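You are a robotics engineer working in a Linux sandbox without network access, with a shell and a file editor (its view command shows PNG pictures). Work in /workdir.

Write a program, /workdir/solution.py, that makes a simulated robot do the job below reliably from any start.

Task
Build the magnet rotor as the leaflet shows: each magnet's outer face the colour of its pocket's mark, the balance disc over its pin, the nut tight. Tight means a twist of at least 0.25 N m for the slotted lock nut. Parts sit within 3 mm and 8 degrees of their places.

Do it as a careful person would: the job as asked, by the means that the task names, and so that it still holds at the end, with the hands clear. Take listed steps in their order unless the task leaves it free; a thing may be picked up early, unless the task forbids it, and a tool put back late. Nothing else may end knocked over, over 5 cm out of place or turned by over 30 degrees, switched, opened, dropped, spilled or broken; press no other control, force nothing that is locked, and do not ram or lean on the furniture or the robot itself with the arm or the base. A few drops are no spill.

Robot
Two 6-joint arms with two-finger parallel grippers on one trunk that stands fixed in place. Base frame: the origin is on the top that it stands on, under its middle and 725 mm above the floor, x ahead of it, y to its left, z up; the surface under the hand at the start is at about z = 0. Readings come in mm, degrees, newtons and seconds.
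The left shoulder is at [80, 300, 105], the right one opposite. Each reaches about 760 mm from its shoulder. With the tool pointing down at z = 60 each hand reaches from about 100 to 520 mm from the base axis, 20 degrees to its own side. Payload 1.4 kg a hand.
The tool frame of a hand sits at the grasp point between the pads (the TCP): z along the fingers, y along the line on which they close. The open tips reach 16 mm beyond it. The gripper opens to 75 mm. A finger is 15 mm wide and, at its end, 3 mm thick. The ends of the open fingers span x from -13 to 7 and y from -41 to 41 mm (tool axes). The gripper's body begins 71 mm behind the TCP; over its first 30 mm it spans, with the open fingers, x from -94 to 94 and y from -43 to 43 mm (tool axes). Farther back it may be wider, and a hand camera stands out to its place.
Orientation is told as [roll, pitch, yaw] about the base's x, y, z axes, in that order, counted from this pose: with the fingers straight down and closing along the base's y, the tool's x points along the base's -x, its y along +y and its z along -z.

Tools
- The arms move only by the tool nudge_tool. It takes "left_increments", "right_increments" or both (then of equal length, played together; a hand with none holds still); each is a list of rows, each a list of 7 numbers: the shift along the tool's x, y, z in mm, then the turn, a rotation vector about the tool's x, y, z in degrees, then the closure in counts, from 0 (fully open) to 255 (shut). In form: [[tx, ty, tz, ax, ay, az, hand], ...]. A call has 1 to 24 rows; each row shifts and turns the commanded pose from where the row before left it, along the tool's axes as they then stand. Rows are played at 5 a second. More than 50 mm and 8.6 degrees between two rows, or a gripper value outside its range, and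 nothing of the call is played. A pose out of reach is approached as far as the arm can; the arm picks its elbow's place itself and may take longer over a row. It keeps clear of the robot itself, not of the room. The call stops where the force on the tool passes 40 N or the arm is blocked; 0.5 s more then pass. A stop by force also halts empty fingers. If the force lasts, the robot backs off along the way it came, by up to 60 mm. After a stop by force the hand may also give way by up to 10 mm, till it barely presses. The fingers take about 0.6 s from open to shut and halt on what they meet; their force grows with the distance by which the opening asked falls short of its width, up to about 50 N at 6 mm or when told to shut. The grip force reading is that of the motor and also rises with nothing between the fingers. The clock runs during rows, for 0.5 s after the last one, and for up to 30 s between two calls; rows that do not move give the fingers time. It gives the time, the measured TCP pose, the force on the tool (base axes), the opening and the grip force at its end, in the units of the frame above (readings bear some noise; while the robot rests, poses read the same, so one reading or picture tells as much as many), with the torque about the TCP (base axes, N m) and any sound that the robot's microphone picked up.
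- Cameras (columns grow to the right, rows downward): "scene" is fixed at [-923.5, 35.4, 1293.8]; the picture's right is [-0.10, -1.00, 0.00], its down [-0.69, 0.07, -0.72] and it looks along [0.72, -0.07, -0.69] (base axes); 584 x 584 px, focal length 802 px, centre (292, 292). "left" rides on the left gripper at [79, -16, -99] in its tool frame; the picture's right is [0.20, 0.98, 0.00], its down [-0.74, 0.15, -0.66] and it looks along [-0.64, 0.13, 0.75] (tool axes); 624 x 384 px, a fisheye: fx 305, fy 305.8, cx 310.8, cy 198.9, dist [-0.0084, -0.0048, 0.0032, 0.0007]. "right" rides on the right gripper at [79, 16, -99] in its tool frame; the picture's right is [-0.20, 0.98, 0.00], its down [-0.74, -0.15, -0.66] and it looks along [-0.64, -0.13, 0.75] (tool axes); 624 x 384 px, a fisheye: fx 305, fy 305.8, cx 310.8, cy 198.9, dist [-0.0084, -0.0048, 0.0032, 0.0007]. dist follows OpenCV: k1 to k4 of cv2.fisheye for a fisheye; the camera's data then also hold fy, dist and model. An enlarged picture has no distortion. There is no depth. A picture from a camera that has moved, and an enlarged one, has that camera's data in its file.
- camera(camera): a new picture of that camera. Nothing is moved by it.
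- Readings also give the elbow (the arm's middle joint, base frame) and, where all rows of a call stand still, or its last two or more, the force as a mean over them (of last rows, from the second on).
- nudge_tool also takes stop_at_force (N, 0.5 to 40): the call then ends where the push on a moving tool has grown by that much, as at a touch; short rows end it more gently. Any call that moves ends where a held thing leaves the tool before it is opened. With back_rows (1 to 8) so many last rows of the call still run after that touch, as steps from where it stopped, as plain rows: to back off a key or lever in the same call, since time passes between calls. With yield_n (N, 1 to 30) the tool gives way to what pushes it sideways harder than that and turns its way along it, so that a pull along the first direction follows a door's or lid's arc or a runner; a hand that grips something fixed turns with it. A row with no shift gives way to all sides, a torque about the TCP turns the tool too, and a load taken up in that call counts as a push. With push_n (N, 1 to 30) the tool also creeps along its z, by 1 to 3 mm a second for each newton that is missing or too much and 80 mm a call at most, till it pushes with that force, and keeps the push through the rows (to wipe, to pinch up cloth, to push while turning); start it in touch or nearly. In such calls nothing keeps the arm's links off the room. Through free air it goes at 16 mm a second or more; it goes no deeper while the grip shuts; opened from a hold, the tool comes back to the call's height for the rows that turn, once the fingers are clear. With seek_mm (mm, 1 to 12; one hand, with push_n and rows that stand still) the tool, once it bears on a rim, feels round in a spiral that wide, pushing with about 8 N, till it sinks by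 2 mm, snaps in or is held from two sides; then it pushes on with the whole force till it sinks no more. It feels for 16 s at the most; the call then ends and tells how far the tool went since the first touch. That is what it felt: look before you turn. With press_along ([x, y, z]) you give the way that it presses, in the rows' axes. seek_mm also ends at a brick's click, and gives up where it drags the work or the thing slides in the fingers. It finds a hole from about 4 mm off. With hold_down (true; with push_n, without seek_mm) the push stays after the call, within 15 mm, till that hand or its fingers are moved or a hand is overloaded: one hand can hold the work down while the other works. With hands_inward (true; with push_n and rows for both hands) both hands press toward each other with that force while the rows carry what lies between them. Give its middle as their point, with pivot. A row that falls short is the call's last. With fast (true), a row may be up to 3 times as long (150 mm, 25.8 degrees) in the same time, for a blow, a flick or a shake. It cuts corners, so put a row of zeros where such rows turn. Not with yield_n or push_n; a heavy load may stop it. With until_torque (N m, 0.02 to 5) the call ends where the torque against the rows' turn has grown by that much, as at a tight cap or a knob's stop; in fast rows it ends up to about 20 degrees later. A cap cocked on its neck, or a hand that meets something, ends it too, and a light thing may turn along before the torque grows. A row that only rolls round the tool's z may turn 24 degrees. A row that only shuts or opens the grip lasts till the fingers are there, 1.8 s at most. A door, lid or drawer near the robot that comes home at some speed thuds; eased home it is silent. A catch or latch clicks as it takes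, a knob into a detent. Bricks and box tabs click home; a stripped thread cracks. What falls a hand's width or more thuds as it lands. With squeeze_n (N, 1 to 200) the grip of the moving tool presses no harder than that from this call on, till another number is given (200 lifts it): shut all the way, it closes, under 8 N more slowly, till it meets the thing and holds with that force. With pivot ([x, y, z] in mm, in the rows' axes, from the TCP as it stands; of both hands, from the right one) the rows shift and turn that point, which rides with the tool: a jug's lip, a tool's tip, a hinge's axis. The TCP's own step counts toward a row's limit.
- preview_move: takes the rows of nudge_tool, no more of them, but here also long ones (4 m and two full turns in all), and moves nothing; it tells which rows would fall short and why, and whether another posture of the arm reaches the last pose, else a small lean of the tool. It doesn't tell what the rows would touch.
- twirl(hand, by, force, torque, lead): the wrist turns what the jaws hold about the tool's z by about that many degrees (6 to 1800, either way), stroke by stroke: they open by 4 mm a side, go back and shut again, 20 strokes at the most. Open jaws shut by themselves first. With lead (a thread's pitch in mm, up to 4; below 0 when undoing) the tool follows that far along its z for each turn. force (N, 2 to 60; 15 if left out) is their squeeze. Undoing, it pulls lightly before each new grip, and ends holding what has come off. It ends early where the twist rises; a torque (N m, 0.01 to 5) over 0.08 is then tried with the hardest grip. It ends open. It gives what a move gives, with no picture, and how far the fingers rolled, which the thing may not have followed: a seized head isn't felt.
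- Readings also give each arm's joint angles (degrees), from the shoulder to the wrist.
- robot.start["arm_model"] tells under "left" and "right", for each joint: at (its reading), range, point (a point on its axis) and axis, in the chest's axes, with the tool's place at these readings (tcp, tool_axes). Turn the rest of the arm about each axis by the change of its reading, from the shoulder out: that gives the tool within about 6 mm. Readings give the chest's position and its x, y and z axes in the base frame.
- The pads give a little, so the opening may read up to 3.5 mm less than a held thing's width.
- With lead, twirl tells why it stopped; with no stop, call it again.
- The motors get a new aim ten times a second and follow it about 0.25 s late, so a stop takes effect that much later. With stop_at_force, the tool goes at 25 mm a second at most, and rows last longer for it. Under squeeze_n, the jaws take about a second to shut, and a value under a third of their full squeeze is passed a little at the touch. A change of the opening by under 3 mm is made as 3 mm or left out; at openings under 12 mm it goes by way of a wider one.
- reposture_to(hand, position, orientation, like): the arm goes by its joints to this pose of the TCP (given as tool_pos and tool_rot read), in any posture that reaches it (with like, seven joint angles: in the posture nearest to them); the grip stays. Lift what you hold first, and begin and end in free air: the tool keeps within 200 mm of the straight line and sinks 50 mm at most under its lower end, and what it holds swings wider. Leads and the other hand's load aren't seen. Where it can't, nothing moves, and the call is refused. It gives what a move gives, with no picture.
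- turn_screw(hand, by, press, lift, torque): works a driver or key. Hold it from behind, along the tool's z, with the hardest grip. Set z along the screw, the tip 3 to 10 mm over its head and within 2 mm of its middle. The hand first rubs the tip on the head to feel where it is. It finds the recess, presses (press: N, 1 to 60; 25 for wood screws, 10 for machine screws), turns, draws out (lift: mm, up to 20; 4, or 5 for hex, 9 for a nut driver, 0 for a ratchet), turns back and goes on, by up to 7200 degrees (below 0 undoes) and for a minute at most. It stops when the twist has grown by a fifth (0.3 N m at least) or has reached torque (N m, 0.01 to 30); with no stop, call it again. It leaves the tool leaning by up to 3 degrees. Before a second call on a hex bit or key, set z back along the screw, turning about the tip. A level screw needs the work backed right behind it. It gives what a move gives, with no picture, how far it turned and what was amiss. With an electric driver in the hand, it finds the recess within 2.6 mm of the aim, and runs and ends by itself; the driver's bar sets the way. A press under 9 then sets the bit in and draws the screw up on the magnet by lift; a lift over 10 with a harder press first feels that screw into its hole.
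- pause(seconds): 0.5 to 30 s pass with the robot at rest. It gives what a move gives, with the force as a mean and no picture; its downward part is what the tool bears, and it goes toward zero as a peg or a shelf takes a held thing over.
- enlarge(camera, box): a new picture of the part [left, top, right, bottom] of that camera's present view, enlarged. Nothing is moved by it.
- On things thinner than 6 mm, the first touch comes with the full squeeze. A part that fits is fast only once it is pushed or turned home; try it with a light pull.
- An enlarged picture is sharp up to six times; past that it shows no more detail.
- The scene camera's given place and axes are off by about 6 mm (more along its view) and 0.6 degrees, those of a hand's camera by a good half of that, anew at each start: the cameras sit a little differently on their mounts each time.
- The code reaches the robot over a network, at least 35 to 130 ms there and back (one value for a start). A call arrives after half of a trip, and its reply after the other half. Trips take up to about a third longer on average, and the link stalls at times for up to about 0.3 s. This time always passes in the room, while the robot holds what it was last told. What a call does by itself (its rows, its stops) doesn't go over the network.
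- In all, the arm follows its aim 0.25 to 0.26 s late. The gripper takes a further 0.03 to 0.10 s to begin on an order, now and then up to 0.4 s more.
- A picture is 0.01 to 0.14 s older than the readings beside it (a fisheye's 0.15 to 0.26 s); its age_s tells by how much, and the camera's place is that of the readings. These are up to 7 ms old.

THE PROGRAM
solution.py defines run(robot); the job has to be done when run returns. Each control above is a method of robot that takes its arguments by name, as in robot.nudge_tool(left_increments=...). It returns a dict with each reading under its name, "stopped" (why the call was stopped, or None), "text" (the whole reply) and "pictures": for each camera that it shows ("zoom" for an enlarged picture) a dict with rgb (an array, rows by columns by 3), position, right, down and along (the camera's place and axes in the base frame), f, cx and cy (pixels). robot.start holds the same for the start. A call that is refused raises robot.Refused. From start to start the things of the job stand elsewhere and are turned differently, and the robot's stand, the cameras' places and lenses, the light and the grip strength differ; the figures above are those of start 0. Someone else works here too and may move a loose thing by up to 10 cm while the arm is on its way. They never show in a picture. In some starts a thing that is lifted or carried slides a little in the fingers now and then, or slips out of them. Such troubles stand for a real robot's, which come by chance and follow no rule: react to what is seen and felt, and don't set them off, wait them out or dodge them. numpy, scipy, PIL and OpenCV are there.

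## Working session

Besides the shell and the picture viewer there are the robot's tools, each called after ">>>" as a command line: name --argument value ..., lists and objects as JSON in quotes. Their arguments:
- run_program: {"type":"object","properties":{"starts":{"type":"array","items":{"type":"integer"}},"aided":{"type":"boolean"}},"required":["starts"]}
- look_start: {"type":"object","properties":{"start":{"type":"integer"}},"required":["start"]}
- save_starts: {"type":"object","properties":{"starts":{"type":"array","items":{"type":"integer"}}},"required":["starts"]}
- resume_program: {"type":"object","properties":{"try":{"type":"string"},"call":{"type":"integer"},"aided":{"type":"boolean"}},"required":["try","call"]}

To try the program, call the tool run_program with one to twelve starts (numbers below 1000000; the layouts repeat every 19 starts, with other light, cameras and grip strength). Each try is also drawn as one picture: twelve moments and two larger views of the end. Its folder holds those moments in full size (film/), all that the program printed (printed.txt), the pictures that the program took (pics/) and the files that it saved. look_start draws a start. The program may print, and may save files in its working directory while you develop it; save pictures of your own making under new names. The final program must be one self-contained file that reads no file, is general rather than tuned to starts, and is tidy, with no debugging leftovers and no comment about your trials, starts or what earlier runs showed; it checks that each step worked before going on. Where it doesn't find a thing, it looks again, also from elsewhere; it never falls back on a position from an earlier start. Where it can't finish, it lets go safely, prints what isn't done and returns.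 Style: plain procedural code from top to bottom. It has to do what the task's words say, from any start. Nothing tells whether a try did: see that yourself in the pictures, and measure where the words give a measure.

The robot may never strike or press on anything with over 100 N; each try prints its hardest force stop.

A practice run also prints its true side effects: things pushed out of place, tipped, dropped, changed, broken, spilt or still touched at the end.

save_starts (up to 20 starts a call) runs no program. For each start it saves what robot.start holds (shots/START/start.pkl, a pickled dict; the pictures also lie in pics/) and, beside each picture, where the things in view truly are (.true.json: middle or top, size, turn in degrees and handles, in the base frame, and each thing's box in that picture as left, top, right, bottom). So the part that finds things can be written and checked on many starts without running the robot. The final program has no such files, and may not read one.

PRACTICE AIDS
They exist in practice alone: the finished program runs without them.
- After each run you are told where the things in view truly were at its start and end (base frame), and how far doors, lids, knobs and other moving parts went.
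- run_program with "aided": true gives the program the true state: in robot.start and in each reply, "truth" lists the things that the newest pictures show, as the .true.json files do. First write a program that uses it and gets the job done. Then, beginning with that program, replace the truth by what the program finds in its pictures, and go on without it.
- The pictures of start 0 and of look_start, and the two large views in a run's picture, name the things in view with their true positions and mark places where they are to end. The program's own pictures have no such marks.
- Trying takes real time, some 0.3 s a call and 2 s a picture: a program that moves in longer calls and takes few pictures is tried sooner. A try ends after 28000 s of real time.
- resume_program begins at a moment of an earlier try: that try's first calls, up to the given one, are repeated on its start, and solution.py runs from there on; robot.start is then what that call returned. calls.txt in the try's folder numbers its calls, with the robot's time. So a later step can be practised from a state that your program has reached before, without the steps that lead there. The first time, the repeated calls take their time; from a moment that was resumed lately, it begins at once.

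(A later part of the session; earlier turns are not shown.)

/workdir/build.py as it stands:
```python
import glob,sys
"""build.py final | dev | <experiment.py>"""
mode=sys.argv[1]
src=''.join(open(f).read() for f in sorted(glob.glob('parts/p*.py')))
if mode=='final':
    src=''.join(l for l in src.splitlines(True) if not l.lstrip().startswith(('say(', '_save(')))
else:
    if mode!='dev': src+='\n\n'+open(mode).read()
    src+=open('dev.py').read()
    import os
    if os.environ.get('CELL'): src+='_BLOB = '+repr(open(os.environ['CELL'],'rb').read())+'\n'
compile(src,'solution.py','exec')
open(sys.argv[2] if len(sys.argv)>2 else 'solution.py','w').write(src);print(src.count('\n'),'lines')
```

View /workdir/runs/035_start151/film.png

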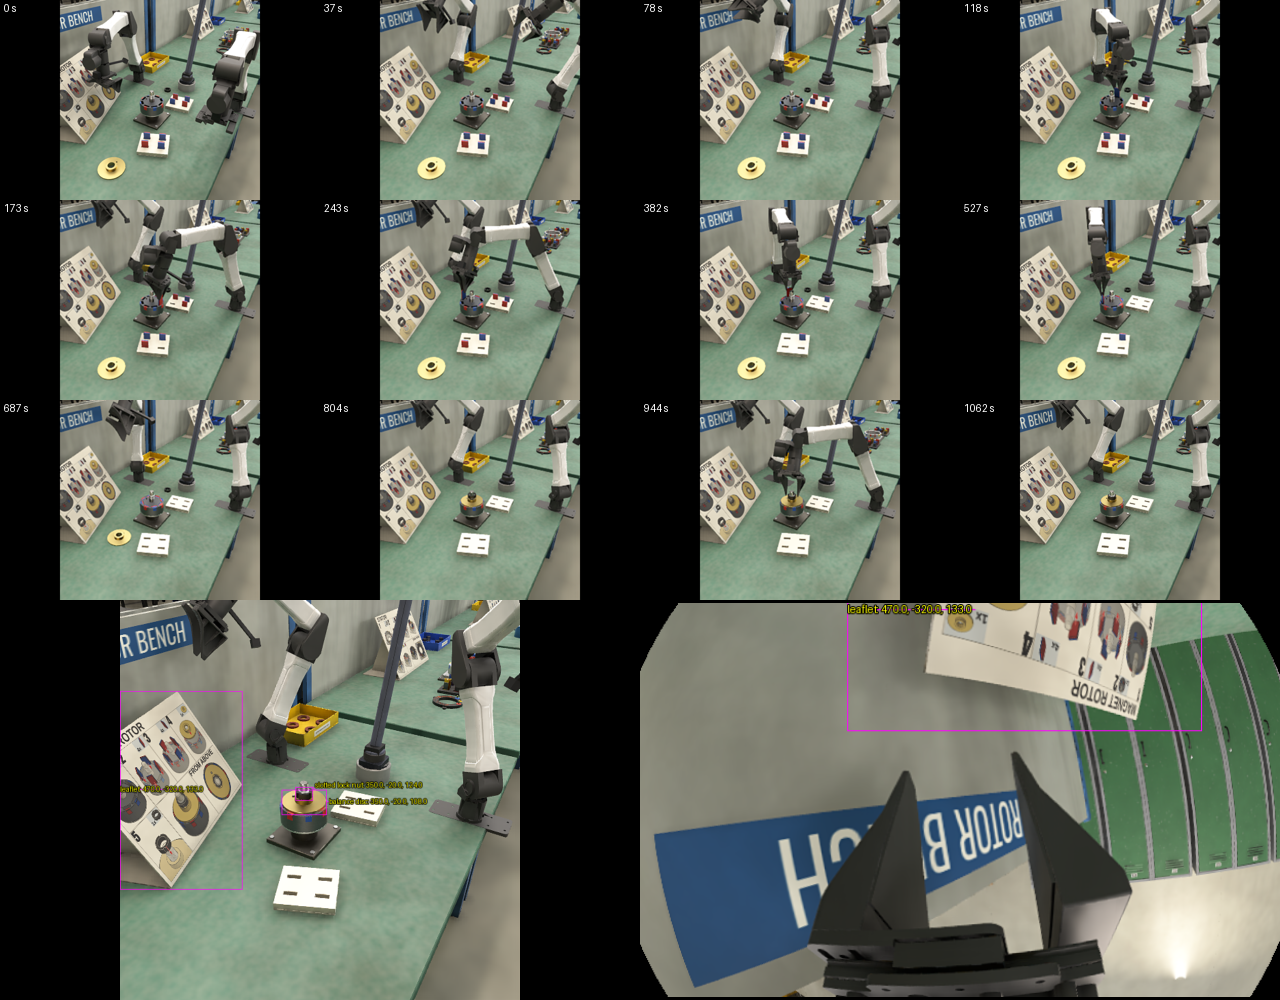

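```bash
cd /workdir; python build.py e10.py
```

```text
2226 lines
```

>>> run_program --starts '[162,163,164,165,166,167,168,170,174,176,177,178]' --aided true

```text
start 162: the program ran to its end; ended at 1338 s after 606 calls; force stops 0; side effects: none; picture: runs/036_start162/film.png
truly, at the start (base frame, mm): rotor magnet middle [255.0, -8.0, 27.0], turned -41.0 degrees; rotor magnet middle [297.0, 41.0, 27.0], turned 139.0 degrees; rotor magnet middle [291.0, -39.0, 27.0], turned -41.0 degrees; rotor magnet middle [333.0, 9.0, 27.0], turned -41.0 degrees; rotor magnet middle [482.0, -219.0, 27.0], turned 109.0 degrees; rotor magnet middle [542.0, -198.0, 27.0], turned -71.0 degrees; rotor magnet middle [498.0, -264.0, 27.0], turned -71.0 degrees; rotor magnet middle [558.0, -243.0, 27.0], turned 109.0 degrees; balance disc middle [44.0, 138.0, 9.0], turned -29.0 degrees; slotted lock nut middle [250.0, -291.0, 7.0], turned -13.0 degrees; rotor core middle [332.0, -163.0, 84.0], turned -45.0 degrees; magnet holder middle [520.0, -231.0, 10.0], turned -71.0 degrees; magnet holder middle [294.0, 1.0, 10.0], turned -41.0 degrees; leaflet middle [520.0, 61.0, 133.0], turned -49.0 degrees
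truly, at the end (base frame, mm): rotor magnet middle [363.0, -131.0, 76.0], turned 45.0 degrees; rotor magnet middle [301.0, -132.0, 76.0], turned 136.0 degrees; rotor magnet middle [377.0, -163.0, 76.0], turned -180.0 degrees; rotor magnet middle [302.0, -194.0, 76.0], turned -135.0 degrees; rotor magnet middle [333.0, -119.0, 76.0], turned -90.0 degrees; rotor magnet middle [288.0, -163.0, 76.0], turned -1.0 degrees; rotor magnet middle [564.0, -242.0, 29.0], turned 109.0 degrees; balance disc middle [44.0, 138.0, 9.0], turned -29.0 degrees; slotted lock nut middle [250.0, -291.0, 7.0], turned -13.0 degrees; rotor core middle [332.0, -163.0, 84.0], turned -45.0 degrees
Setback: the magnet slipped out of the fingers.
Setback: the magnet slipped out of the fingers.
Setback: the magnet slipped out of the fingers.
Setback: the magnet slipped out of the fingers.
Setback: the magnet slipped out of the fingers.
Setback: the magnet slipped out of the fingers.
Setback: no arm can handle the magnet where it is.
Setback: no arm can handle the magnet where it is.
Setback: no arm can handle the magnet where it is.
Setback: no arm can handle the magnet where it is.
Setback: no arm can handle the magnet where it is.
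Setback: no arm can handle the magnet where it is.
Setback: no arm can handle the magnet where it is.
Setback: no arm can handle the magnet where it is.
Setback: no arm can handle the magnet where it is.
Setback: no arm can handle the magnet where it is.
Not done: blue-out magnet 4, the balance disc, the lock nut.

start 163: the program ran to its end; ended at 2035 s after 1249 calls; force stops 0; side effects: none; picture: runs/036_start163/film.png
truly, at the start (base frame, mm): rotor magnet middle [200.0, 4.0, 27.0], turned -20.0 degrees; rotor magnet middle [223.0, 64.0, 27.0], turned 160.0 degrees; rotor magnet middle [245.0, -13.0, 27.0], turned -20.0 degrees; rotor magnet middle [268.0, 47.0, 27.0], turned -20.0 degrees; rotor magnet middle [383.0, -333.0, 27.0], turned 102.0 degrees; rotor magnet middle [445.0, -320.0, 27.0], turned -78.0 degrees; rotor magnet middle [393.0, -380.0, 27.0], turned -78.0 degrees; rotor magnet middle [455.0, -367.0, 27.0], turned 102.0 degrees; balance disc middle [155.0, 195.0, 9.0], turned 161.0 degrees; slotted lock nut middle [442.0, -123.0, 7.0], turned -108.0 degrees; magnet holder middle [419.0, -350.0, 10.0], turned -78.0 degrees; rotor core middle [332.0, -163.0, 84.0], turned -45.0 degrees; leaflet middle [496.0, 94.0, 133.0], turned -33.0 degrees; magnet holder middle [234.0, 25.0, 10.0], turned -20.0 degrees
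truly, at the end (base frame, mm): rotor magnet middle [376.0, -165.0, 76.0], turned 177.0 degrees; rotor magnet middle [300.0, -193.0, 76.0], turned -138.0 degrees; rotor magnet middle [330.0, -207.0, 76.0], turned 86.0 degrees; balance disc middle [332.0, -163.0, 108.0], turned -46.0 degrees; slotted lock nut middle [332.0, -163.0, 124.0], turned -80.0 degrees; rotor core middle [332.0, -163.0, 84.0], turned -48.0 degrees; magnet holder middle [419.0, -350.0, 10.0], turned -78.0 degrees
Setback: the magnet slipped out of the fingers.
Setback: the magnet slipped out of the fingers.
Setback: the magnet slipped out of the fingers.
Setback: the magnet slipped out of the fingers.
Setback: the magnet slipped out of the fingers.
Setback: the magnet slipped out of the fingers.
Setback: the magnet slipped out of the fingers.
Setback: the magnet slipped out of the fingers.
Setback: the balance disc slipped out of the fingers.
Setback: the balance disc is not where it was.
Setback: the lock nut slipped out of the fingers.
The rotor is built.

start 164: the program ran to its end; ended at 2439 s after 1210 calls; force stops 0; side effects: none; picture: runs/036_start164/film.png
truly, at the start (base frame, mm): rotor magnet middle [285.0, -121.0, 27.0], turned -41.0 degrees; rotor magnet middle [327.0, -72.0, 27.0], turned 139.0 degrees; rotor magnet middle [321.0, -152.0, 27.0], turned -41.0 degrees; rotor magnet middle [363.0, -104.0, 27.0], turned -41.0 degrees; rotor magnet middle [443.0, -402.0, 27.0], turned 130.0 degrees; rotor magnet middle [492.0, -360.0, 27.0], turned -50.0 degrees; rotor magnet middle [474.0, -438.0, 27.0], turned -50.0 degrees; rotor magnet middle [523.0, -397.0, 27.0], turned 130.0 degrees; balance disc middle [189.0, -7.0, 9.0], turned -151.0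 degrees; slotted lock nut middle [662.0, -212.0, 7.0], turned -69.0 degrees; rotor core middle [403.0, -233.0, 84.0], turned -45.0 degrees; magnet holder middle [483.0, -399.0, 10.0], turned -50.0 degrees; magnet holder middle [324.0, -112.0, 10.0], turned -41.0 degrees; leaflet middle [513.0, 54.0, 133.0], turned -54.0 degrees
truly, at the end (base frame, mm): rotor magnet middle [372.0, -264.0, 76.0], turned -135.0 degrees; rotor magnet middle [341.0, -85.0, 23.0], turned 132.0 degrees; rotor magnet middle [456.0, -155.0, 4.0], turned 155.0 degrees; rotor magnet middle [435.0, -264.0, 76.0], turned -45.0 degrees; rotor magnet middle [372.0, -202.0, 76.0], turned 134.0 degrees; rotor magnet middle [403.0, -190.0, 76.0], turned -90.0 degrees; rotor magnet middle [359.0, -233.0, 76.0], turned 0.0 degrees; rotor magnet middle [434.0, -202.0, 76.0], turned 45.0 degrees; balance disc middle [189.0, -7.0, 9.0], turned -151.0 degrees; slotted lock nut middle [662.0, -212.0, 7.0], turned -69.0 degrees; rotor core middle [403.0, -233.0, 84.0], turned -45.0 degrees; magnet holder middle [483.0, -399.0, 10.0], turned -50.0 degrees
Setback: the magnet slipped out of the fingers.
Setback: the magnet slipped out of the fingers.
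Setback: the magnet slipped out of the fingers.
Setback: the magnet slipped out of the fingers.
Setback: the magnet slipped out of the fingers.
Setback: the magnet slipped out of the fingers.
Setback: no grip takes the magnet to the core.
Setback: no arm can handle the magnet where it is.
Setback: no arm can handle the magnet where it is.
Setback: no arm can handle the magnet where it is.
Setback: no arm can handle the magnet where it is.
Setback: no arm can handle the magnet where it is.
Setback: no arm can handle the magnet where it is.
Setback: no arm can handle the magnet where it is.
Setback: no arm can handle the magnet where it is.
Setback: no arm can handle the magnet where it is.
Setback: no arm can handle the magnet where it is.
Not done: blue-out magnet 3, blue-out magnet 4, the balance disc, the lock nut.

start 165: the program ran to its end; ended at 1713 s after 804 calls; force stops 0; side effects: none; picture: runs/036_start165/film.png
truly, at the start (base frame, mm): rotor magnet middle [350.0, 373.0, 27.0], turned -103.0 degrees; rotor magnet middle [412.0, 359.0, 27.0], turned 77.0 degrees; rotor magnet middle [339.0, 327.0, 27.0], turned -103.0 degrees; rotor magnet middle [401.0, 312.0, 27.0], turned -103.0 degrees; rotor magnet middle [105.0, 127.0, 27.0], turned 66.0 degrees; rotor magnet middle [164.0, 102.0, 27.0], turned -114.0 degrees; rotor magnet middle [86.0, 83.0, 27.0], turned -114.0 degrees; rotor magnet middle [144.0, 58.0, 27.0], turned 66.0 degrees; balance disc middle [538.0, 450.0, 9.0], turned -35.0 degrees; slotted lock nut middle [379.0, 16.0, 7.0], turned -58.0 degrees; magnet holder middle [376.0, 343.0, 10.0], turned -103.0 degrees; rotor core middle [332.0, 163.0, 84.0], turned -135.0 degrees; oil seal middle [224.0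, -371.0, 8.0], turned -21.0 degrees; oil seal middle [280.0, -427.0, 8.0], turned 62.0 degrees; oil seal middle [170.0, -425.0, 8.0], turned 145.0 degrees; rotor bench stock tray middle [198.0, -453.0, 23.0], turned -135.0 degrees
truly, at the end (base frame, mm): rotor magnet middle [301.0, 131.0, 76.0], turned -135.0 degrees; rotor magnet middle [364.0, 194.0, 76.0], turned 45.0 degrees; rotor magnet middle [301.0, 194.0, 76.0], turned 135.0 degrees; rotor magnet middle [332.0, 119.0, 76.0], turned 90.0 degrees; rotor magnet middle [363.0, 131.0, 76.0], turned -45.0 degrees; rotor magnet middle [288.0, 163.0, 76.0], turned 1.0 degrees; rotor magnet middle [65.0, 170.0, 4.0], turned 69.0 degrees; rotor magnet middle [376.0, 163.0, 76.0], turned 180.0 degrees; balance disc middle [538.0, 450.0, 9.0], turned -35.0 degrees; slotted lock nut middle [379.0, 16.0, 7.0], turned -58.0 degrees; rotor bench stock tray middle [198.0, -453.0, 23.0], turned -135.0 degrees; oil seal middle [170.0, -425.0, 8.0], turned 145.0 degrees; oil seal middle [226.0, -480.0, 8.0], turned -132.0 degrees; oil seal middle [280.0, -427.0, 8.0], turned 62.0 degrees; oil seal middle [116.0, -478.0, 8.0], turned -49.0 degrees; oil seal middle [172.0, -534.0, 8.0], turned 34.0 degrees
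Setback: the magnet slipped out of the fingers.
Setback: the magnet slipped out of the fingers.
Setback: the magnet slipped out of the fingers.
Setback: the magnet slipped out of the fingers.
Setback: the magnet slipped out of the fingers.
Setback: the magnet slipped out of the fingers.
Setback: the magnet slipped out of the fingers.
Setback: no arm can handle the magnet where it is.
Setback: no arm can handle the magnet where it is.
Setback: no arm can handle the magnet where it is.
Setback: no arm can handle the magnet where it is.
Setback: no arm can handle the magnet where it is.
Setback: no arm can handle the magnet where it is.
Setback: no arm can handle the magnet where it is.
Setback: no arm can handle the magnet where it is.
Setback: no arm can handle the magnet where it is.
Setback: no arm can handle the magnet where it is.
Not done: blue-out magnet 4, the balance disc, the lock nut.

start 166: the program ran to its end; ended at 1581 s after 676 calls; force stops 0; side effects: none; picture: runs/036_start166/film.png
truly, at the start (base frame, mm): rotor magnet middle [351.0, 408.0, 27.0], turned -133.0 degrees; rotor magnet middle [398.0, 365.0, 27.0], turned 47.0 degrees; rotor magnet middle [318.0, 373.0, 27.0], turned -133.0 degrees; rotor magnet middle [365.0, 330.0, 27.0], turned -133.0 degrees; rotor magnet middle [228.0, 38.0, 27.0], turned 39.0 degrees; rotor magnet middle [268.0, -12.0, 27.0], turned -141.0 degrees; rotor magnet middle [191.0, 8.0, 27.0], turned -141.0 degrees; rotor magnet middle [231.0, -42.0, 27.0], turned 39.0 degrees; balance disc middle [543.0, 480.0, 9.0], turned 62.0 degrees; slotted lock nut middle [79.0, -121.0, 7.0], turned 120.0 degrees; magnet holder middle [358.0, 369.0, 10.0], turned -133.0 degrees; rotor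 core middle [332.0, 163.0, 84.0], turned -135.0 degrees; oil seal middle [224.0, -371.0, 8.0], turned -21.0 degrees; oil seal middle [280.0, -427.0, 8.0], turned 62.0 degrees; magnet holder middle [229.0, -2.0, 10.0], turned -141.0 degrees; leaflet middle [586.0, 12.0, 133.0], turned -116.0 degrees
truly, at the end (base frame, mm): rotor magnet middle [301.0, 132.0, 76.0], turned -135.0 degrees; rotor magnet middle [332.0, 119.0, 76.0], turned 90.0 degrees; rotor magnet middle [364.0, 132.0, 76.0], turned -44.0 degrees; rotor magnet middle [376.0, 162.0, 76.0], turned -180.0 degrees; rotor magnet middle [288.0, 163.0, 76.0], turned 0.0 degrees; rotor magnet middle [364.0, 194.0, 76.0], turned 45.0 degrees; rotor magnet middle [301.0, 194.0, 76.0], turned 135.0 degrees; rotor magnet middle [485.0, 105.0, 4.0], turned -94.0 degrees; balance disc middle [543.0, 480.0, 9.0], turned 62.0 degrees; slotted lock nut middle [79.0, -121.0, 7.0], turned 120.0 degrees; rotor bench stock tray middle [198.0, -453.0, 23.0], turned -135.0 degrees; oil seal middle [170.0, -425.0, 8.0], turned 145.0 degrees; oil seal middle [226.0, -480.0, 8.0], turned -132.0 degrees; oil seal middle [224.0, -371.0, 8.0], turned -21.0 degrees; oil seal middle [280.0, -427.0, 8.0], turned 62.0 degrees; oil seal middle [116.0, -478.0, 8.0], turned -49.0 degrees
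Setback: the magnet slipped out of the fingers.
Setback: the magnet slipped out of the fingers.
Setback: the magnet slipped out of the fingers.
Setback: the magnet slipped out of the fingers.
Setback: the magnet slipped out of the fingers.
Setback: the magnet slipped out of the fingers.
Setback: the magnet slipped out of the fingers.
Setback: no arm can handle the magnet where it is.
Setback: no arm can handle the magnet where it is.
Setback: no arm can handle the magnet where it is.
Setback: no arm can handle the magnet where it is.
Setback: no arm can handle the magnet where it is.
Setback: no arm can handle the magnet where it is.
Setback: no arm can handle the magnet where it is.
Setback: no arm can handle the magnet where it is.
Setback: no arm can handle the magnet where it is.
Setback: no arm can handle the magnet where it is.
Setback: no arm can handle the magnet where it is.
Not done: blue-out magnet 4, the balance disc, the lock nut.

start 167: the program ran to its end; ended at 5169 s after 2538 calls; force stops 0; side effects: none; picture: runs/036_start167/film.png
truly, at the start (base frame, mm): rotor magnet middle [96.0, -86.0, 27.0], turned -31.0 degrees; rotor magnet middle [129.0, -31.0, 27.0], turned 149.0 degrees; rotor magnet middle [137.0, -111.0, 27.0], turned -31.0 degrees; rotor magnet middle [170.0, -56.0, 27.0], turned -31.0 degrees; rotor magnet middle [346.0, -328.0, 27.0], turned 163.0 degrees; rotor magnet middle [364.0, -267.0, 27.0], turned -17.0 degrees; rotor magnet middle [392.0, -342.0, 27.0], turned -17.0 degrees; rotor magnet middle [410.0, -281.0, 27.0], turned 163.0 degrees; balance disc middle [194.0, 165.0, 9.0], turned -107.0 degrees; slotted lock nut middle [523.0, -240.0, 7.0], turned -39.0 degrees; magnet holder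 middle [378.0, -305.0, 10.0], turned -17.0 degrees; rotor core middle [297.0, -127.0, 84.0], turned -45.0 degrees; leaflet middle [539.0, 87.0, 133.0], turned -43.0 degrees; magnet holder middle [133.0, -71.0, 10.0], turned -31.0 degrees
truly, at the end (base frame, mm): rotor magnet middle [328.0, -96.0, 76.0], turned 45.0 degrees; rotor magnet middle [-1.0, -196.0, 13.0], turned 100.0 degrees; rotor magnet middle [328.0, -159.0, 76.0], turned -45.0 degrees; rotor magnet middle [253.0, -128.0, 76.0], turned 0.0 degrees; rotor magnet middle [341.0, -128.0, 76.0], turned -180.0 degrees; rotor magnet middle [297.0, -171.0, 76.0], turned 90.0 degrees; rotor magnet middle [266.0, -96.0, 76.0], turned 136.0 degrees; rotor magnet middle [266.0, -158.0, 76.0], turned -135.0 degrees; balance disc middle [194.0, 165.0, 9.0], turned -107.0 degrees; slotted lock nut middle [523.0, -240.0, 7.0], turned -39.0 degrees; magnet holder middle [378.0, -305.0, 10.0], turned -17.0 degrees; rotor core middle [297.0, -127.0, 84.0], turned -45.0 degrees
Setback: the magnet slipped out of the fingers.
Setback: the magnet does not go in.
Setback: the magnet sits badly in the fingers.
Setback: the magnet slipped out of the fingers.
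Setback: the magnet slipped out of the fingers.
Setback: the magnet slipped out of the fingers.
Setback: the magnet slipped out of the fingers.
Setback: the magnet slipped out of the fingers.
Setback: the magnet is not to be found.
Setback: the fingers did not close on the magnet.
Setback: the magnet is not in its slot.
Setback: the magnet is not where it was.
Setback: the magnet is not to be found.
Setback: the magnet is not to be found.
Setback: the magnet is not to be found.
Setback: the magnet is not to be found.
Setback: the magnet is not to be found.
Not done: blue-out magnet 3, blue-out magnet 4, the balance disc, the lock nut.

start 168: the program ran to its end; ended at 4152 s after 2321 calls; force stops 0; side effects: none; picture: runs/036_start168/film.png
truly, at the start (base frame, mm): rotor magnet middle [267.0, -120.0, 27.0], turned -19.0 degrees; rotor magnet middle [288.0, -59.0, 27.0], turned 161.0 degrees; rotor magnet middle [313.0, -135.0, 27.0], turned -19.0 degrees; rotor magnet middle [334.0, -75.0, 27.0], turned -19.0 degrees; rotor magnet middle [498.0, -368.0, 27.0], turned 159.0 degrees; rotor magnet middle [521.0, -308.0, 27.0], turned -21.0 degrees; rotor magnet middle [543.0, -385.0, 27.0], turned -21.0 degrees; rotor magnet middle [566.0, -325.0, 27.0], turned 159.0 degrees; balance disc middle [191.0, 121.0, 9.0], turned -142.0 degrees; slotted lock nut middle [266.0, -394.0, 7.0], turned 150.0 degrees; rotor core middle [403.0, -233.0, 84.0], turned -45.0 degrees; magnet holder middle [532.0, -346.0, 10.0], turned -21.0 degrees; magnet holder middle [300.0, -97.0, 10.0], turned -19.0 degrees; leaflet middle [597.0, -7.0, 133.0], turned -62.0 degrees
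truly, at the end (base frame, mm): rotor magnet middle [370.0, -262.0, 76.0], turned -139.0 degrees; rotor magnet middle [401.0, -277.0, 76.0], turned 87.0 degrees; balance disc middle [403.0, -233.0, 108.0], turned -48.0 degrees; slotted lock nut middle [403.0, -233.0, 124.0], turned -124.0 degrees; rotor core middle [403.0, -233.0, 84.0], turned -48.0 degrees
Setback: the magnet slipped out of the fingers.
Setback: the magnet slipped out of the fingers.
Setback: the magnet slipped out of the fingers.
Setback: the magnet slipped out of the fingers.
Setback: the magnet slipped out of the fingers.
Setback: the magnet slipped out of the fingers.
Setback: no grip takes the magnet to the core.
Setback: no grip takes the magnet to the core.
Setback: the magnet is not to be found.
Setback: the magnet is not to be found.
Setback: the magnet is not to be found.
Setback: the magnet slipped out of the fingers.
Setback: the balance disc slipped out of the fingers.
Setback: the balance disc is not where it was.
Setback: the lock nut slipped out of the fingers.
The rotor is built.

start 170: the program ran to its end; ended at 2564 s after 1456 calls; force stops 0; side effects: none; picture: runs/036_start170/film.png
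truly, at the start (base frame, mm): rotor magnet middle [514.0, 123.0, 27.0], turned -156.0 degrees; rotor magnet middle [539.0, 65.0, 27.0], turned 24.0 degrees; rotor magnet middle [470.0, 104.0, 27.0], turned -156.0 degrees; rotor magnet middle [495.0, 46.0, 27.0], turned -156.0 degrees; rotor magnet middle [203.0, 81.0, 27.0], turned 9.0 degrees; rotor magnet middle [213.0, 18.0, 27.0], turned -171.0 degrees; rotor magnet middle [156.0, 73.0, 27.0], turned -171.0 degrees; rotor magnet middle [166.0, 10.0, 27.0], turned 9.0 degrees; balance disc middle [677.0, 10.0, 9.0], turned 92.0 degrees; slotted lock nut middle [84.0, -81.0, 7.0], turned -85.0 degrees; leaflet middle [470.0, -320.0, 133.0], turned -161.0 degrees; rotor core middle [350.0, -20.0, 84.0], turned 180.0 degrees; magnet holder middle [504.0, 84.0, 10.0], turned -156.0 degrees; magnet holder middle [184.0, 45.0, 10.0], turned -171.0 degrees
truly, at the end (base frame, mm): rotor magnet middle [350.0, -64.0, 76.0], turned -89.0 degrees; balance disc middle [350.0, -20.0, 108.0], turned 179.0 degrees; slotted lock nut middle [0.0, -164.0, 7.0], turned 34.0 degrees; leaflet middle [470.0, -320.0, 133.0], turned -161.0 degrees
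Setback: the magnet slipped out of the fingers.
Setback: the magnet slipped out of the fingers.
Setback: the magnet slipped out of the fingers.
Setback: the magnet does not go in.
Setback: the fingers did not close on the magnet.
Setback: the magnet slipped out of the fingers.
Setback: the magnet slipped out of the fingers.
Setback: the magnet slipped out of the fingers.
Setback: the magnet slipped out of the fingers.
Setback: the magnet slipped out of the fingers.
Setback: the balance disc slipped out of the fingers.
Setback: the balance disc is not where it was.
Setback: the lock nut slipped out of the fingers.
Setback: no arm reaches the lock nut.
Setback: no arm reaches the lock nut.
Setback: no arm reaches the lock nut.
Setback: no arm reaches the lock nut.
Setback: no arm reaches the lock nut.
Setback: no arm reaches the lock nut.
Setback: no arm reaches the lock nut.
Setback: no arm reaches the lock nut.
Setback: no arm reaches the lock nut.
Not done: the lock nut.

start 174: the program ran to its end; ended at 3093 s after 1794 calls; force stops 0; side effects: none; picture: runs/036_start174/film.png
truly, at the start (base frame, mm): rotor magnet middle [524.0, 146.0, 27.0], turned -158.0 degrees; rotor magnet middle [548.0, 87.0, 27.0], turned 22.0 degrees; rotor magnet middle [479.0, 129.0, 27.0], turned -158.0 degrees; rotor magnet middle [503.0, 69.0, 27.0], turned -158.0 degrees; rotor magnet middle [174.0, 30.0, 27.0], turned -4.0 degrees; rotor magnet middle [169.0, -34.0, 27.0], turned 176.0 degrees; rotor magnet middle [126.0, 33.0, 27.0], turned 176.0 degrees; rotor magnet middle [122.0, -31.0, 27.0], turned -4.0 degrees; balance disc middle [694.0, -142.0, 9.0], turned 165.0 degrees; slotted lock nut middle [155.0, -166.0, 7.0], turned -18.0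 degrees; leaflet middle [436.0, -365.0, 133.0], turned -174.0 degrees; rotor core middle [350.0, -20.0, 84.0], turned 180.0 degrees; magnet holder middle [513.0, 108.0, 10.0], turned -158.0 degrees; magnet holder middle [148.0, -1.0, 10.0], turned 176.0 degrees
truly, at the end (base frame, mm): rotor magnet middle [319.0, -51.0, 76.0], turned 45.0 degrees; rotor magnet middle [394.0, -20.0, 76.0], turned 0.0 degrees; rotor magnet middle [381.0, -51.0, 76.0], turned 136.0 degrees; rotor magnet middle [381.0, 11.0, 76.0], turned -135.0 degrees; rotor magnet middle [350.0, -64.0, 76.0], turned -90.0 degrees; rotor magnet middle [171.0, -17.0, 32.0], turned 163.0 degrees; rotor magnet middle [350.0, 24.0, 76.0], turned 90.0 degrees; rotor magnet middle [306.0, -20.0, 76.0], turned -180.0 degrees; balance disc middle [694.0, -142.0, 9.0], turned 165.0 degrees; slotted lock nut middle [155.0, -166.0, 7.0], turned -18.0 degrees; leaflet middle [436.0, -365.0, 133.0], turned -174.0 degrees
Setback: the magnet slipped out of the fingers.
Setback: the magnet slipped out of the fingers.
Setback: the magnet slipped out of the fingers.
Setback: the magnet slipped out of the fingers.
Setback: the magnet slipped out of the fingers.
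Setback: no arm can handle the magnet where it is.
Setback: the magnet slipped out of the fingers.
Setback: no arm can handle the magnet where it is.
Setback: no arm can handle the magnet where it is.
Setback: the magnet slipped out of the fingers.
Setback: the magnet slipped out of the fingers.
Setback: the magnet is not to be found.
Setback: the magnet is not to be found.
Setback: the magnet is not to be found.
Setback: the magnet is not to be found.
Setback: the magnet is not to be found.
Setback: the magnet is not to be found.
Setback: the magnet is not to be found.
Setback: the magnet is not to be found.
Setback: the magnet is not to be found.
Not done: blue-out magnet 3, blue-out magnet 4, the balance disc, the lock nut.

start 176: the program ran to its end; ended at 457 s after 276 calls; force stops 0; side effects: pm magnet0 is still touched; picture: runs/036_start176/film.png
truly, at the start (base frame, mm): rotor magnet middle [203.0, -150.0, 27.0], turned -12.0 degrees; rotor magnet middle [216.0, -87.0, 27.0], turned 168.0 degrees; rotor magnet middle [250.0, -159.0, 27.0], turned -12.0 degrees; rotor magnet middle [263.0, -97.0, 27.0], turned -12.0 degrees; rotor magnet middle [534.0, -299.0, 27.0], turned 115.0 degrees; rotor magnet middle [592.0, -272.0, 27.0], turned -65.0 degrees; rotor magnet middle [554.0, -342.0, 27.0], turned -65.0 degrees; rotor magnet middle [612.0, -315.0, 27.0], turned 115.0 degrees; balance disc middle [148.0, 63.0, 9.0], turned 82.0 degrees; slotted lock nut middle [504.0, -403.0, 7.0], turned 71.0 degrees; leaflet middle [539.0, 49.0, 133.0], turned -44.0 degrees; rotor core middle [403.0, -233.0, 84.0], turned -45.0 degrees; magnet holder middle [233.0, -123.0, 10.0], turned -12.0 degrees
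truly, at the end (base frame, mm): rotor magnet middle [251.0, -246.0, 350.0], turned -33.0 degrees; rotor magnet middle [216.0, -87.0, 27.0], turned 170.0 degrees; rotor magnet middle [250.0, -159.0, 27.0], turned -12.0 degrees; rotor magnet middle [372.0, -202.0, 76.0], turned 134.0 degrees; rotor magnet middle [372.0, -264.0, 76.0], turned -135.0 degrees; rotor magnet middle [434.0, -265.0, 76.0], turned -45.0 degrees; rotor magnet middle [554.0, -342.0, 27.0], turned -65.0 degrees; rotor magnet middle [612.0, -315.0, 27.0], turned 115.0 degrees; balance disc middle [148.0, 63.0, 9.0], turned 82.0 degrees; slotted lock nut middle [504.0, -403.0, 7.0], turned 71.0 degrees; rotor core middle [403.0, -233.0, 84.0], turned -45.0 degrees; magnet holder middle [233.0, -123.0, 10.0], turned -12.0 degrees
Setback: the magnet slipped out of the fingers.
Setback: the magnet slipped out of the fingers.
Setback: the magnet slipped out of the fingers.
Setback: the magnet slipped out of the fingers.
Setback: the right arm was stopped on its way.
Setback: the right arm was stopped on its way.
Setback: the right arm was stopped on its way.
Setback: the right arm was stopped on its way.
Setback: the right arm was stopped on its way.
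Setback: the right arm was stopped on its way.
Setback: the right arm was stopped on its way.
Setback: the right arm was stopped on its way.
Setback: the right arm was stopped on its way.
Setback: the right arm was stopped on its way.
Setback: the right arm was stopped on its way.
Setback: the right arm was stopped on its way.
Setback: the right arm was stopped on its way.
Setback: the right arm was stopped on its way.
Setback: the right arm was stopped on its way.
Setback: the right arm was stopped on its way.
Setback: the right arm was stopped on its way.
Setback: the right arm was stopped on its way.
Setback: the right arm was stopped on its way.
Not done: red-out magnet 4, blue-out magnet 1, blue-out magnet 2, blue-out magnet 3, blue-out magnet 4, the balance disc, the lock nut, drawing the hands back.

start 177: the program ran to its end; ended at 2577 s after 1408 calls; force stops 0; side effects: none; picture: runs/036_start177/film.png
truly, at the start (base frame, mm): rotor magnet middle [118.0, -29.0, 27.0], turned -74.0 degrees; rotor magnet middle [180.0, -12.0, 27.0], turned 106.0 degrees; rotor magnet middle [131.0, -75.0, 27.0], turned -74.0 degrees; rotor magnet middle [193.0, -58.0, 27.0], turned -74.0 degrees; rotor magnet middle [392.0, -306.0, 27.0], turned 116.0 degrees; rotor magnet middle [449.0, -277.0, 27.0], turned -64.0 degrees; rotor magnet middle [414.0, -349.0, 27.0], turned -64.0 degrees; rotor magnet middle [471.0, -320.0, 27.0], turned 116.0 degrees; balance disc middle [150.0, 173.0, 9.0], turned 43.0 degrees; slotted lock nut middle [490.0, -414.0, 7.0], turned 98.0 degrees; magnet holder middle [431.0, -313.0, 10.0], turned -64.0 degrees; rotor core middle [297.0, -198.0, 84.0], turned -45.0 degrees; leaflet middle [444.0, -16.0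, 133.0], turned -36.0 degrees; magnet holder middle [156.0, -43.0, 10.0], turned -74.0 degrees
truly, at the end (base frame, mm): rotor magnet middle [341.0, -198.0, 76.0], turned 180.0 degrees; rotor magnet middle [253.0, -198.0, 76.0], turned 1.0 degrees; rotor magnet middle [328.0, -167.0, 76.0], turned 45.0 degrees; rotor magnet middle [297.0, -154.0, 76.0], turned -90.0 degrees; rotor magnet middle [412.0, -318.0, 23.0], turned -51.0 degrees; rotor magnet middle [266.0, -229.0, 76.0], turned -135.0 degrees; rotor magnet middle [328.0, -229.0, 76.0], turned -45.0 degrees; rotor magnet middle [266.0, -167.0, 76.0], turned 135.0 degrees; balance disc middle [150.0, 173.0, 9.0], turned 43.0 degrees; slotted lock nut middle [490.0, -414.0, 7.0], turned 98.0 degrees; rotor core middle [297.0, -198.0, 84.0], turned -45.0 degrees; magnet holder middle [432.0, -314.0, 10.0], turned -64.0 degrees
Setback: the magnet slipped out of the fingers.
Setback: the magnet slipped out of the fingers.
Setback: the magnet slipped out of the fingers.
Setback: the magnet slipped out of the fingers.
Setback: the magnet slipped out of the fingers.
Setback: the magnet slipped out of the fingers.
Setback: the magnet is not to be found.
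Setback: the magnet is not to be found.
Setback: the magnet is not to be found.
Setback: the magnet is not to be found.
Setback: the magnet is not to be found.
Setback: the magnet is not to be found.
Setback: the magnet is not to be found.
Setback: the magnet is not to be found.
Setback: the magnet is not to be found.
Not done: blue-out magnet 3, blue-out magnet 4, the balance disc, the lock nut.

start 178: the program ran to its end; ended at 1800 s after 704 calls; force stops 0; side effects: none; picture: runs/036_start178/film.png
truly, at the start (base frame, mm): rotor magnet middle [244.0, -7.0, 27.0], turned -107.0 degrees; rotor magnet middle [306.0, -26.0, 27.0], turned 73.0 degrees; rotor magnet middle [230.0, -53.0, 27.0], turned -107.0 degrees; rotor magnet middle [292.0, -72.0, 27.0], turned -107.0 degrees; rotor magnet middle [208.0, -327.0, 27.0], turned 76.0 degrees; rotor magnet middle [270.0, -342.0, 27.0], turned -104.0 degrees; rotor magnet middle [197.0, -374.0, 27.0], turned -104.0 degrees; rotor magnet middle [259.0, -389.0, 27.0], turned 76.0 degrees; balance disc middle [258.0, 204.0, 9.0], turned -57.0 degrees; slotted lock nut middle [137.0, -252.0, 7.0], turned 103.0 degrees; rotor core middle [270.0, -200.0, 84.0], turned -90.0 degrees; leaflet middle [547.0, -126.0, 133.0], turned -97.0 degrees; magnet holder middle [233.0, -358.0, 10.0], turned -104.0 degrees; magnet holder middle [268.0, -39.0, 10.0], turned -107.0 degrees
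truly, at the end (base frame, mm): rotor magnet middle [226.0, -200.0, 76.0], turned 180.0 degrees; rotor magnet middle [270.0, -244.0, 76.0], turned -90.0 degrees; rotor magnet middle [431.0, -284.0, 13.0], turned -7.0 degrees; rotor magnet middle [314.0, -200.0, 76.0], turned 0.0 degrees; rotor magnet middle [270.0, -156.0, 76.0], turned 90.0 degrees; rotor magnet middle [301.0, -169.0, 76.0], turned -135.0 degrees; rotor magnet middle [239.0, -169.0, 76.0], turned -45.0 degrees; rotor magnet middle [239.0, -231.0, 76.0], turned 45.0 degrees; balance disc middle [258.0, 204.0, 9.0], turned -57.0 degrees; slotted lock nut middle [137.0, -252.0, 7.0], turned 103.0 degrees; magnet holder middle [233.0, -358.0, 10.0], turned -104.0 degrees; rotor core middle [270.0, -200.0, 84.0], turned -90.0 degrees
Setback: the magnet slipped out of the fingers.
Setback: the magnet slipped out of the fingers.
Setback: the magnet slipped out of the fingers.
Setback: the magnet slipped out of the fingers.
Setback: no grip takes the magnet to the core.
Setback: the magnet slipped out of the fingers.
Setback: the magnet slipped out of the fingers.
Setback: the magnet slipped out of the fingers.
Setback: no arm can handle the magnet where it is.
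Setback: no arm can handle the magnet where it is.
Setback: no arm can handle the magnet where it is.
Setback: no arm can handle the magnet where it is.
Setback: no arm can handle the magnet where it is.
Setback: no arm can handle the magnet where it is.
Setback: no arm can handle the magnet where it is.
Setback: no arm can handle the magnet where it is.
Setback: no arm can handle the magnet where it is.
Setback: no arm can handle the magnet where it is.
Not done: blue-out magnet 4, the balance disc, the lock nut.
```

```bash
cd /workdir; grep -n -m1 -B14 -A14 "stopped on its way" runs/036_start176/dev.txt | grep -vE " fit [0-9]+ " | cut -c1-330
```

```text
304-[246 411] pick magnet right [ 209.9 -134.8   26.4] lean -25 width 8.00
305-[248 422] travel left [ 40. -25.  75.  84.   0.   0.] [0.2 0.1 0.5 0.8 0.  0.9] [ 3.6 -0.3 -2.   0.   0.  -2.4]
306-[249 426] travel right [ 20.8 -40.5 143.4  51.7  34.8  48.9] [-1.  -1.1  1.1 -0.9  0.6  1.7] [-2.3  4.6 -1.7 -0.   3.  -0.2]
308-[251 428] float [ 0.3 -0.4  0.6 -0.2 -0.   0. ] [ 2.1 -3.4 -0.2  1.3 -2.2 -2.4] [1 1 1 1 1 1]
309-[253 431] grip [-0.4 -0.1  0.1  0.1 -0.2  0.1] width 7.30
310-[254 433] !! nudge_tool None ["right hand out of reach, approached as far as the arm can: row 7 (row 7: the arm would meet the robot's body; short by 7.0 mm and 0.0 degrees)"]
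311-[254 433] float [19.   1.5 18.3 -0.2  0.6  0.8] [  1.7  -1.  -56.7  50.3   1.8   2.7] [0 0 1 1 0 0]
312-[255 434] !! nudge_tool None ["right hand out of reach, approached as far as the arm can: row 1 (row 1: the arm would meet the robot's body; short by 8.0 mm and 0.0 degrees)"]
313-[255 434] float [19.   1.5 18.3 -0.2  0.5  0.8] [  2.7  -0.3 -57.2  50.4   0.7   2.1] [0 0 1 1 0 0]
314-[256 434] !! nudge_tool None ["right hand out of reach, approached as far as the arm can: row 1 (row 1: the arm would meet the robot's body; short by 7.0 mm and 0.0 degrees)"]
315-[256 434] float [18.9  1.4 18.3 -0.2  0.5  0.8] [  2.9  -0.7 -56.9  50.3   0.6   1.9] [0 0 1 1 0 0]
316-[257 436] !! nudge_tool None ["right hand out of reach, approached as far as the arm can: row 1 (row 1: the arm would meet the robot's body; short by 28.0 mm and 1.0 degrees)"]
317-[257 436] travel right [ 30.4  14.8  84.5  74.6 -23.5 105.4] [  1.2  -0.9   9.5 -12.   -0.5  -0.4] [ -2.3   4.6 -61.7  60.    3.    1.3]
318:[257 436] SETBACK the right arm was stopped on its way
319-[258 437] !! nudge_tool None ["right hand out of reach, approached as far as the arm can: row 1 (row 1: the arm would meet the robot's body; short by 10.0 mm and 0.0 degrees)"]
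320-[259 441] !! nudge_tool None ['right hand out of reach, approached as far as the arm can: row 14 (row 14: joint 4 at its end (1 is at the shoulder); short by 17.0 mm and 2.0 degrees)']
321-[259 441] travel right [ 56.6 -21.1 139.9  67.3 -23.8  76.4] [  1.2  -0.9   9.5 -12.   -0.5  -0.4] [ -2.3   4.6 -61.7  60.    3.    1.3]
322-[259 441] SETBACK the right arm was stopped on its way
323-[260 441] !! nudge_tool None ['right hand out of reach, approached as far as the arm can: row 1 (row 1: joint 4 at its end (1 is at the shoulder); short by 18.0 mm and 1.0 degrees)']
324-[260 441] travel right [ 38.4 -24.6 141.9  60.4 -24.2  96.4] [  1.2  -0.9   9.5 -12.   -0.5  -0.4] [ -2.3   4.6 -61.7  60.    3.    1.3]
325-[260 441] SETBACK the right arm was stopped on its way
326-[261 442] !! nudge_tool None ['right hand out of reach, approached as far as the arm can: row 1 (row 1: joint 4 at its end (1 is at the shoulder); short by 18.0 mm and 1.0 degrees)']
327-[261 442] travel right [ 38.4 -24.6 141.9  60.4 -24.2  96.4] [  1.2  -0.9   9.5 -12.   -0.5  -0.4] [ -2.3   4.6 -61.7  60.    3.    1.3]
328-[261 442] SETBACK the right arm was stopped on its way
329-[262 443] !! nudge_tool None ['right hand out of reach, approached as far as the arm can: row 1 (row 1: joint 4 at its end (1 is at the shoulder); short by 18.0 mm and 1.0 degrees)']
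330-[262 443] travel right [ 38.4 -24.6 141.9  60.4 -24.2  96.4] [  1.2  -0.9   9.5 -12.   -0.5  -0.4] [ -2.3   4.6 -61.7  60.    3.    1.3]
331-[262 443] SETBACK the right arm was stopped on its way
332-[263 444] !! nudge_tool None ['right hand out of reach, approached as far as the arm can: row 1 (row 1: joint 4 at its end (1 is at the shoulder); short by 18.0 mm and 1.0 degrees)']
```

```bash
cd /workdir; cat off.py; cat mont.py; ls runs/036_start176 | grep -v fit | head -30
```

```text
"""offline helpers: load the program as a module, reload views of a run"""
import subprocess,pickle,glob,json,cv2,numpy as np,importlib,sys,os
src=''.join(open(f).read() for f in sorted(glob.glob('/workdir/parts/p*.py')))
exec(compile(src,'prog','exec'))
def say(*a): print(*[f'{x:.2f}' if isinstance(x,(float,np.floating)) else x for x in a])
np.set_printoptions(precision=2,suppress=True,linewidth=200)
from mont import mont
def load_fits(run):
    log,fits,moves=pickle.load(open(run+'/dev.pkl','rb'))[:3]
    calls=[c for c,n,k,r in log if n in('enlarge','camera')]
    files=sorted((f for f in glob.glob(run+'/pics/*.png') if not os.path.basename(f).startswith('000')),key=lambda f:int(os.path.basename(f).split('_')[0]))
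    return log,fits,dict(zip(calls,files))
def fit_view(f,files):
    c=max(k for k in files if k<=f['call']);p=json.load(open(files[c][:-4]+'.json'));p['rgb']=cv2.imread(files[c])[:,:,::-1].copy()
    return view_of(p,f['pose'],f['bodies'])
def overlay(view,model,T,s=1,crop=False):
    im=cv2.resize(np.ascontiguousarray(np.uint8(view.rgb[:,:,::-1].clip(0,255))),None,fx=s,fy=s,interpolation=cv2.INTER_CUBIC);E=placed(visible_edges(view,model,T),T)
    if len(E)<3: return im
    sc=scale_at(view,T[:3,3]);seen,across,found=find_edges(view,E,.8*sc);uv=project(view,E[:,:3])
    for p,g in zip(uv,found&(norm(seen-uv,axis=1)<max(.5*sc,1))):
        cv2.circle(im,tuple(int(round(x)) for x in (p+.5)*s-.5),1,(0,255,0) if g else (255,0,255),-1)
    if crop:
        m=(uv.max(0)+uv.min(0))/2*s;h=int((uv.max(0)-uv.min(0)).max()*s*.6)
        im=cv2.getRectSubPix(im,(2*h,2*h),tuple(m));im=cv2.resize(im,(500,500))
    return im
_KINDS = dict(CORE=CORE, HOLDER=HOLDER, BAR=BAR, DISC=DISC, NUT=NUT, LEAFLET=LEAFLET, WALL=WALL)
def load_cell(path):
    def un(o, memo):
        if isinstance(o, tuple) and len(o) == 2 and isinstance(o[0], str) and o[0] == '@': return None if o[1] == 'robot' else _KINDS[o[1]]
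        if isinstance(o, dict) and '@' in o:
            if id(o) not in memo:
                memo[id(o)] = r = Record(); vars(r).update({k: un(v, memo) for k, v in o.items() if k != '@'})
            return memo[id(o)]
        if isinstance(o, list): return [un(v, memo) for v in o]
        return o
    c=un(pickle.load(open(path,'rb')), {});[(vars(a).setdefault('tried',[]),vars(a).setdefault('parked',PARKED+[40*np.sign(a.foot[1]),0,0,0,0,0])) for a in c.arms];vars(c).setdefault('scenery',[]);return c
def why(cell,arm,q,opening,spare=None):
    blocks=obstacles(cell,arm,spare);centres,TT=link_spheres(arm,q[None])
    sp=hand_spheres(arm,opening);pts=np.vstack([carry(TT[0],sp[:,:3]),centres[0]]);rad=np.r_[sp[:,3],[48]*9]
    out=[]
    for b in blocks+[[*arm.foot[:2], 0, *size] for size in FOOT]:
        g=gaps(pts+[0,0,1000],[[*b[:6],b[6]+1000,b[7]+1000]])-rad
        if list(b[:2])==list(arm.foot[:2]): g=g[:len(sp)]
        out.append((round(float(g.min()),1),int(g.argmin()),np.array(b,float).round().astype(int).tolist()))
    return sorted(out)[0]
import sys,cv2,numpy as np
def mont(ims,cols,out=None,scale=1):
    h=max(i.shape[0] for i in ims);w=max(i.shape[1] for i in ims)
    rows=(len(ims)+cols-1)//cols
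    M=np.zeros((rows*h,cols*w,3),np.uint8)
    for k,i in enumerate(ims):
        M[k//cols*h:k//cols*h+i.shape[0],k%cols*w:k%cols*w+i.shape[1]]=i
    if scale!=1: M=cv2.resize(M,None,fx=scale,fy=scale,interpolation=cv2.INTER_AREA if scale<1 else cv2.INTER_CUBIC)
    if out: cv2.imwrite(out,M)
    return M
if __name__=='__main__':
    mont([cv2.imread(f) for f in sys.argv[4:]],int(sys.argv[2]),sys.argv[1],float(sys.argv[3]))
calls.txt
cell104.pkl
cell162.pkl
cell216.pkl
cell41.pkl
cell48.pkl
dev.pkl
dev.txt
film
film.png
pics
printed.txt
solution.py
```

```bash
cd /workdir; for s in 162 164 165 166 178; do echo "== $s"; grep -E "DROP|colours|\] fetch|stage|\] pick|put down|SETBACK|grip " runs/036_start$s/dev.txt | grep -m2 -B9 "no arm can\|no grip takes" | cut -c1-250 | tail -n 13; done
```

```text
== 162
[461 778] fetch 31.00 23.78 0.00
[461 778] stage [243.9 131.9  13. ] [0. 1. 0.] 31.00
[461 778] pick magnet left [275.1  94.9  13. ] lean -90 width 8.00
[468 823] grip [ 0.7 -0.2  1.3  0.1  0.3 -0.1] width 7.30
[473 835] put down [-0.6 -1.2  1.4 -0.2 -0.  -0.6] [([231.0, 116.0, 13.0], -45.0, 90, [0.0, 26.0])]
[476 840] fetch 31.00 23.78 17.50
[476 840] pick magnet right [242.2 131.1  13. ] lean -45 width 8.00
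[489 863] grip [ 1.2  1.4 -2.2 -0.2  0.3 -0.2] width 7.30
[514 895] fetch 0.00 25.00 0.00
[514 895] SETBACK no arm can handle the magnet where it is
[523 941] colours [ 592. -256.   14.] [ 565.8 -244.1   28. ] [0.1 0.8 0.6] [606.3 842.2 943.8] [24.   0.  33.3] [([564.0, -242.0, 29.0], 109.0, 51, [5.0, 53.0])]
[524 941] fetch 0.00 25.00 0.00
[524 941] SETBACK no arm can handle the magnet where it is
== 164
[665 1133] put down [ 2.  -4.2 -6.  -1.9  0.3 -0.6] [([266.0, -276.0, 13.0], -1.0, 91, [0.0, 27.0])]
[668 1138] SETBACK no grip takes the magnet to the core
--
[727 1316] fetch 31.00 28.00 4.46
[727 1316] stage [ 264. -280.    0.] [0. 0. 1.] 13.67
[727 1316] pick magnet right [ 287.9 -295.    13. ] lean -45 width 8.00
[734 1355] grip [-0.7  1.  -0.3 -0.4  0.2 -0. ] width 7.20
[739 1366] put down [ 1.7  4.6  2.2  2.   0.1 -1. ] [([265.0, -280.0, 23.0], -2.0, 2, [0.0, 45.0])]
[742 1371] fetch 31.00 28.00 14.12
[742 1371] pick magnet right [ 266.1 -273.     0. ] lean -20 width 8.00
[748 1379] grip [-0.7  0.3  0.4  0.  -0.1  0.1] width 7.20
[819 1496] fetch 0.00 21.47 0.00
[819 1496] SETBACK no arm can handle the magnet where it is
== 165
[626 1061] fetch 31.00 26.50 0.00
[626 1061] stage [228.  318.5  13. ] [0. 1. 0.] 31.00
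[626 1061] pick magnet left [400.4 300.4  32. ] lean -90 width 8.00
[634 1106] grip [-0.4 -0.2  0.5  0.1  0.1  0.1] width 7.40
[640 1118] put down [ 0.9  8.7  1.  -0.2  0.2  0.1] [([234.0, 297.0, 13.0], 1.0, 90, [0.0, 26.0])]
[643 1123] fetch 31.00 26.50 17.50
[643 1123] pick magnet right [229.1 317.7  13. ] lean -45 width 8.00
[653 1145] grip [-0.6  0.2 -0.6  0.2 -0.  -0. ] width 7.40
[678 1187] fetch 0.00 25.00 0.00
[678 1187] SETBACK no arm can handle the magnet where it is
[692 1240] colours [ 60. 164.  14.] [ 60.6 172.2   5.5] [-1. -0.  0.] [752.  682.1 527.2] [ 0.  24.5  0. ] [([65.0, 170.0, 4.0], 69.0, 90, [0.0, 8.0])]
[693 1240] fetch 0.00 25.00 0.00
[693 1240] SETBACK no arm can handle the magnet where it is
== 166
[376 646] fetch 0.00 25.00 0.00
[376 646] SETBACK no arm can handle the magnet where it is
--
[406 729] fetch 24.00 25.00 5.62
[406 729] stage [264. 296.   0.] [0. 0. 1.] 13.67
[406 729] pick magnet left [280.4 280.9   4. ] lean -45 width 26.00
[417 776] grip [ 0.4  0.4 -0.   0.2  0.1  0.4] width 24.90
[423 793] put down [-4.1 -1.3 -1.7  0.2  1.9  0.4] [([269.0, 287.0, 23.0], 135.0, 176, [0.0, 45.0])]
[426 798] fetch 31.00 25.00 23.35
[426 798] pick magnet left [268.1 292.2   0. ] lean -25 width 26.00
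[431 805] grip [-1.  -0.1  0.6 -0.2 -0.3 -0.3] width 25.30
[464 844] fetch 0.00 23.50 0.00
[464 844] SETBACK no arm can handle the magnet where it is
== 178
[335 783] put down [ 0.1 -0.3  0.3  0.2 -0.1  0.1] [([383.0, -381.0, 4.0], 52.0, 91, [0.0, 8.0])]
[338 788] SETBACK no grip takes the magnet to the core
--
[535 1169] fetch 24.00 21.47 0.00
[535 1169] stage [ 336. -496.    0.] [0. 0. 1.] 9.14
[535 1169] pick magnet right [ 390.2 -371.1    4. ] lean -45 width 26.00
[543 1212] grip [-0.2 -0.3 -0.6  0.2  0.  -0.3] width 24.80
[548 1223] put down [ 4.9  2.9  1.7  0.6 -2.  -0.2] [([354.0, -491.0, 22.0], -89.0, 1, [0.0, 45.0])]
[551 1228] fetch 31.00 21.47 21.47
[551 1228] pick magnet right [ 338.3 -502.8    0. ] lean 30 width 8.00
[558 1240] grip [-0.7  0.3 -0.9 -0.2  0.3 -0. ] width 7.20
[592 1278] fetch 0.00 26.50 0.00
[592 1278] SETBACK no arm can handle the magnet where it is
```

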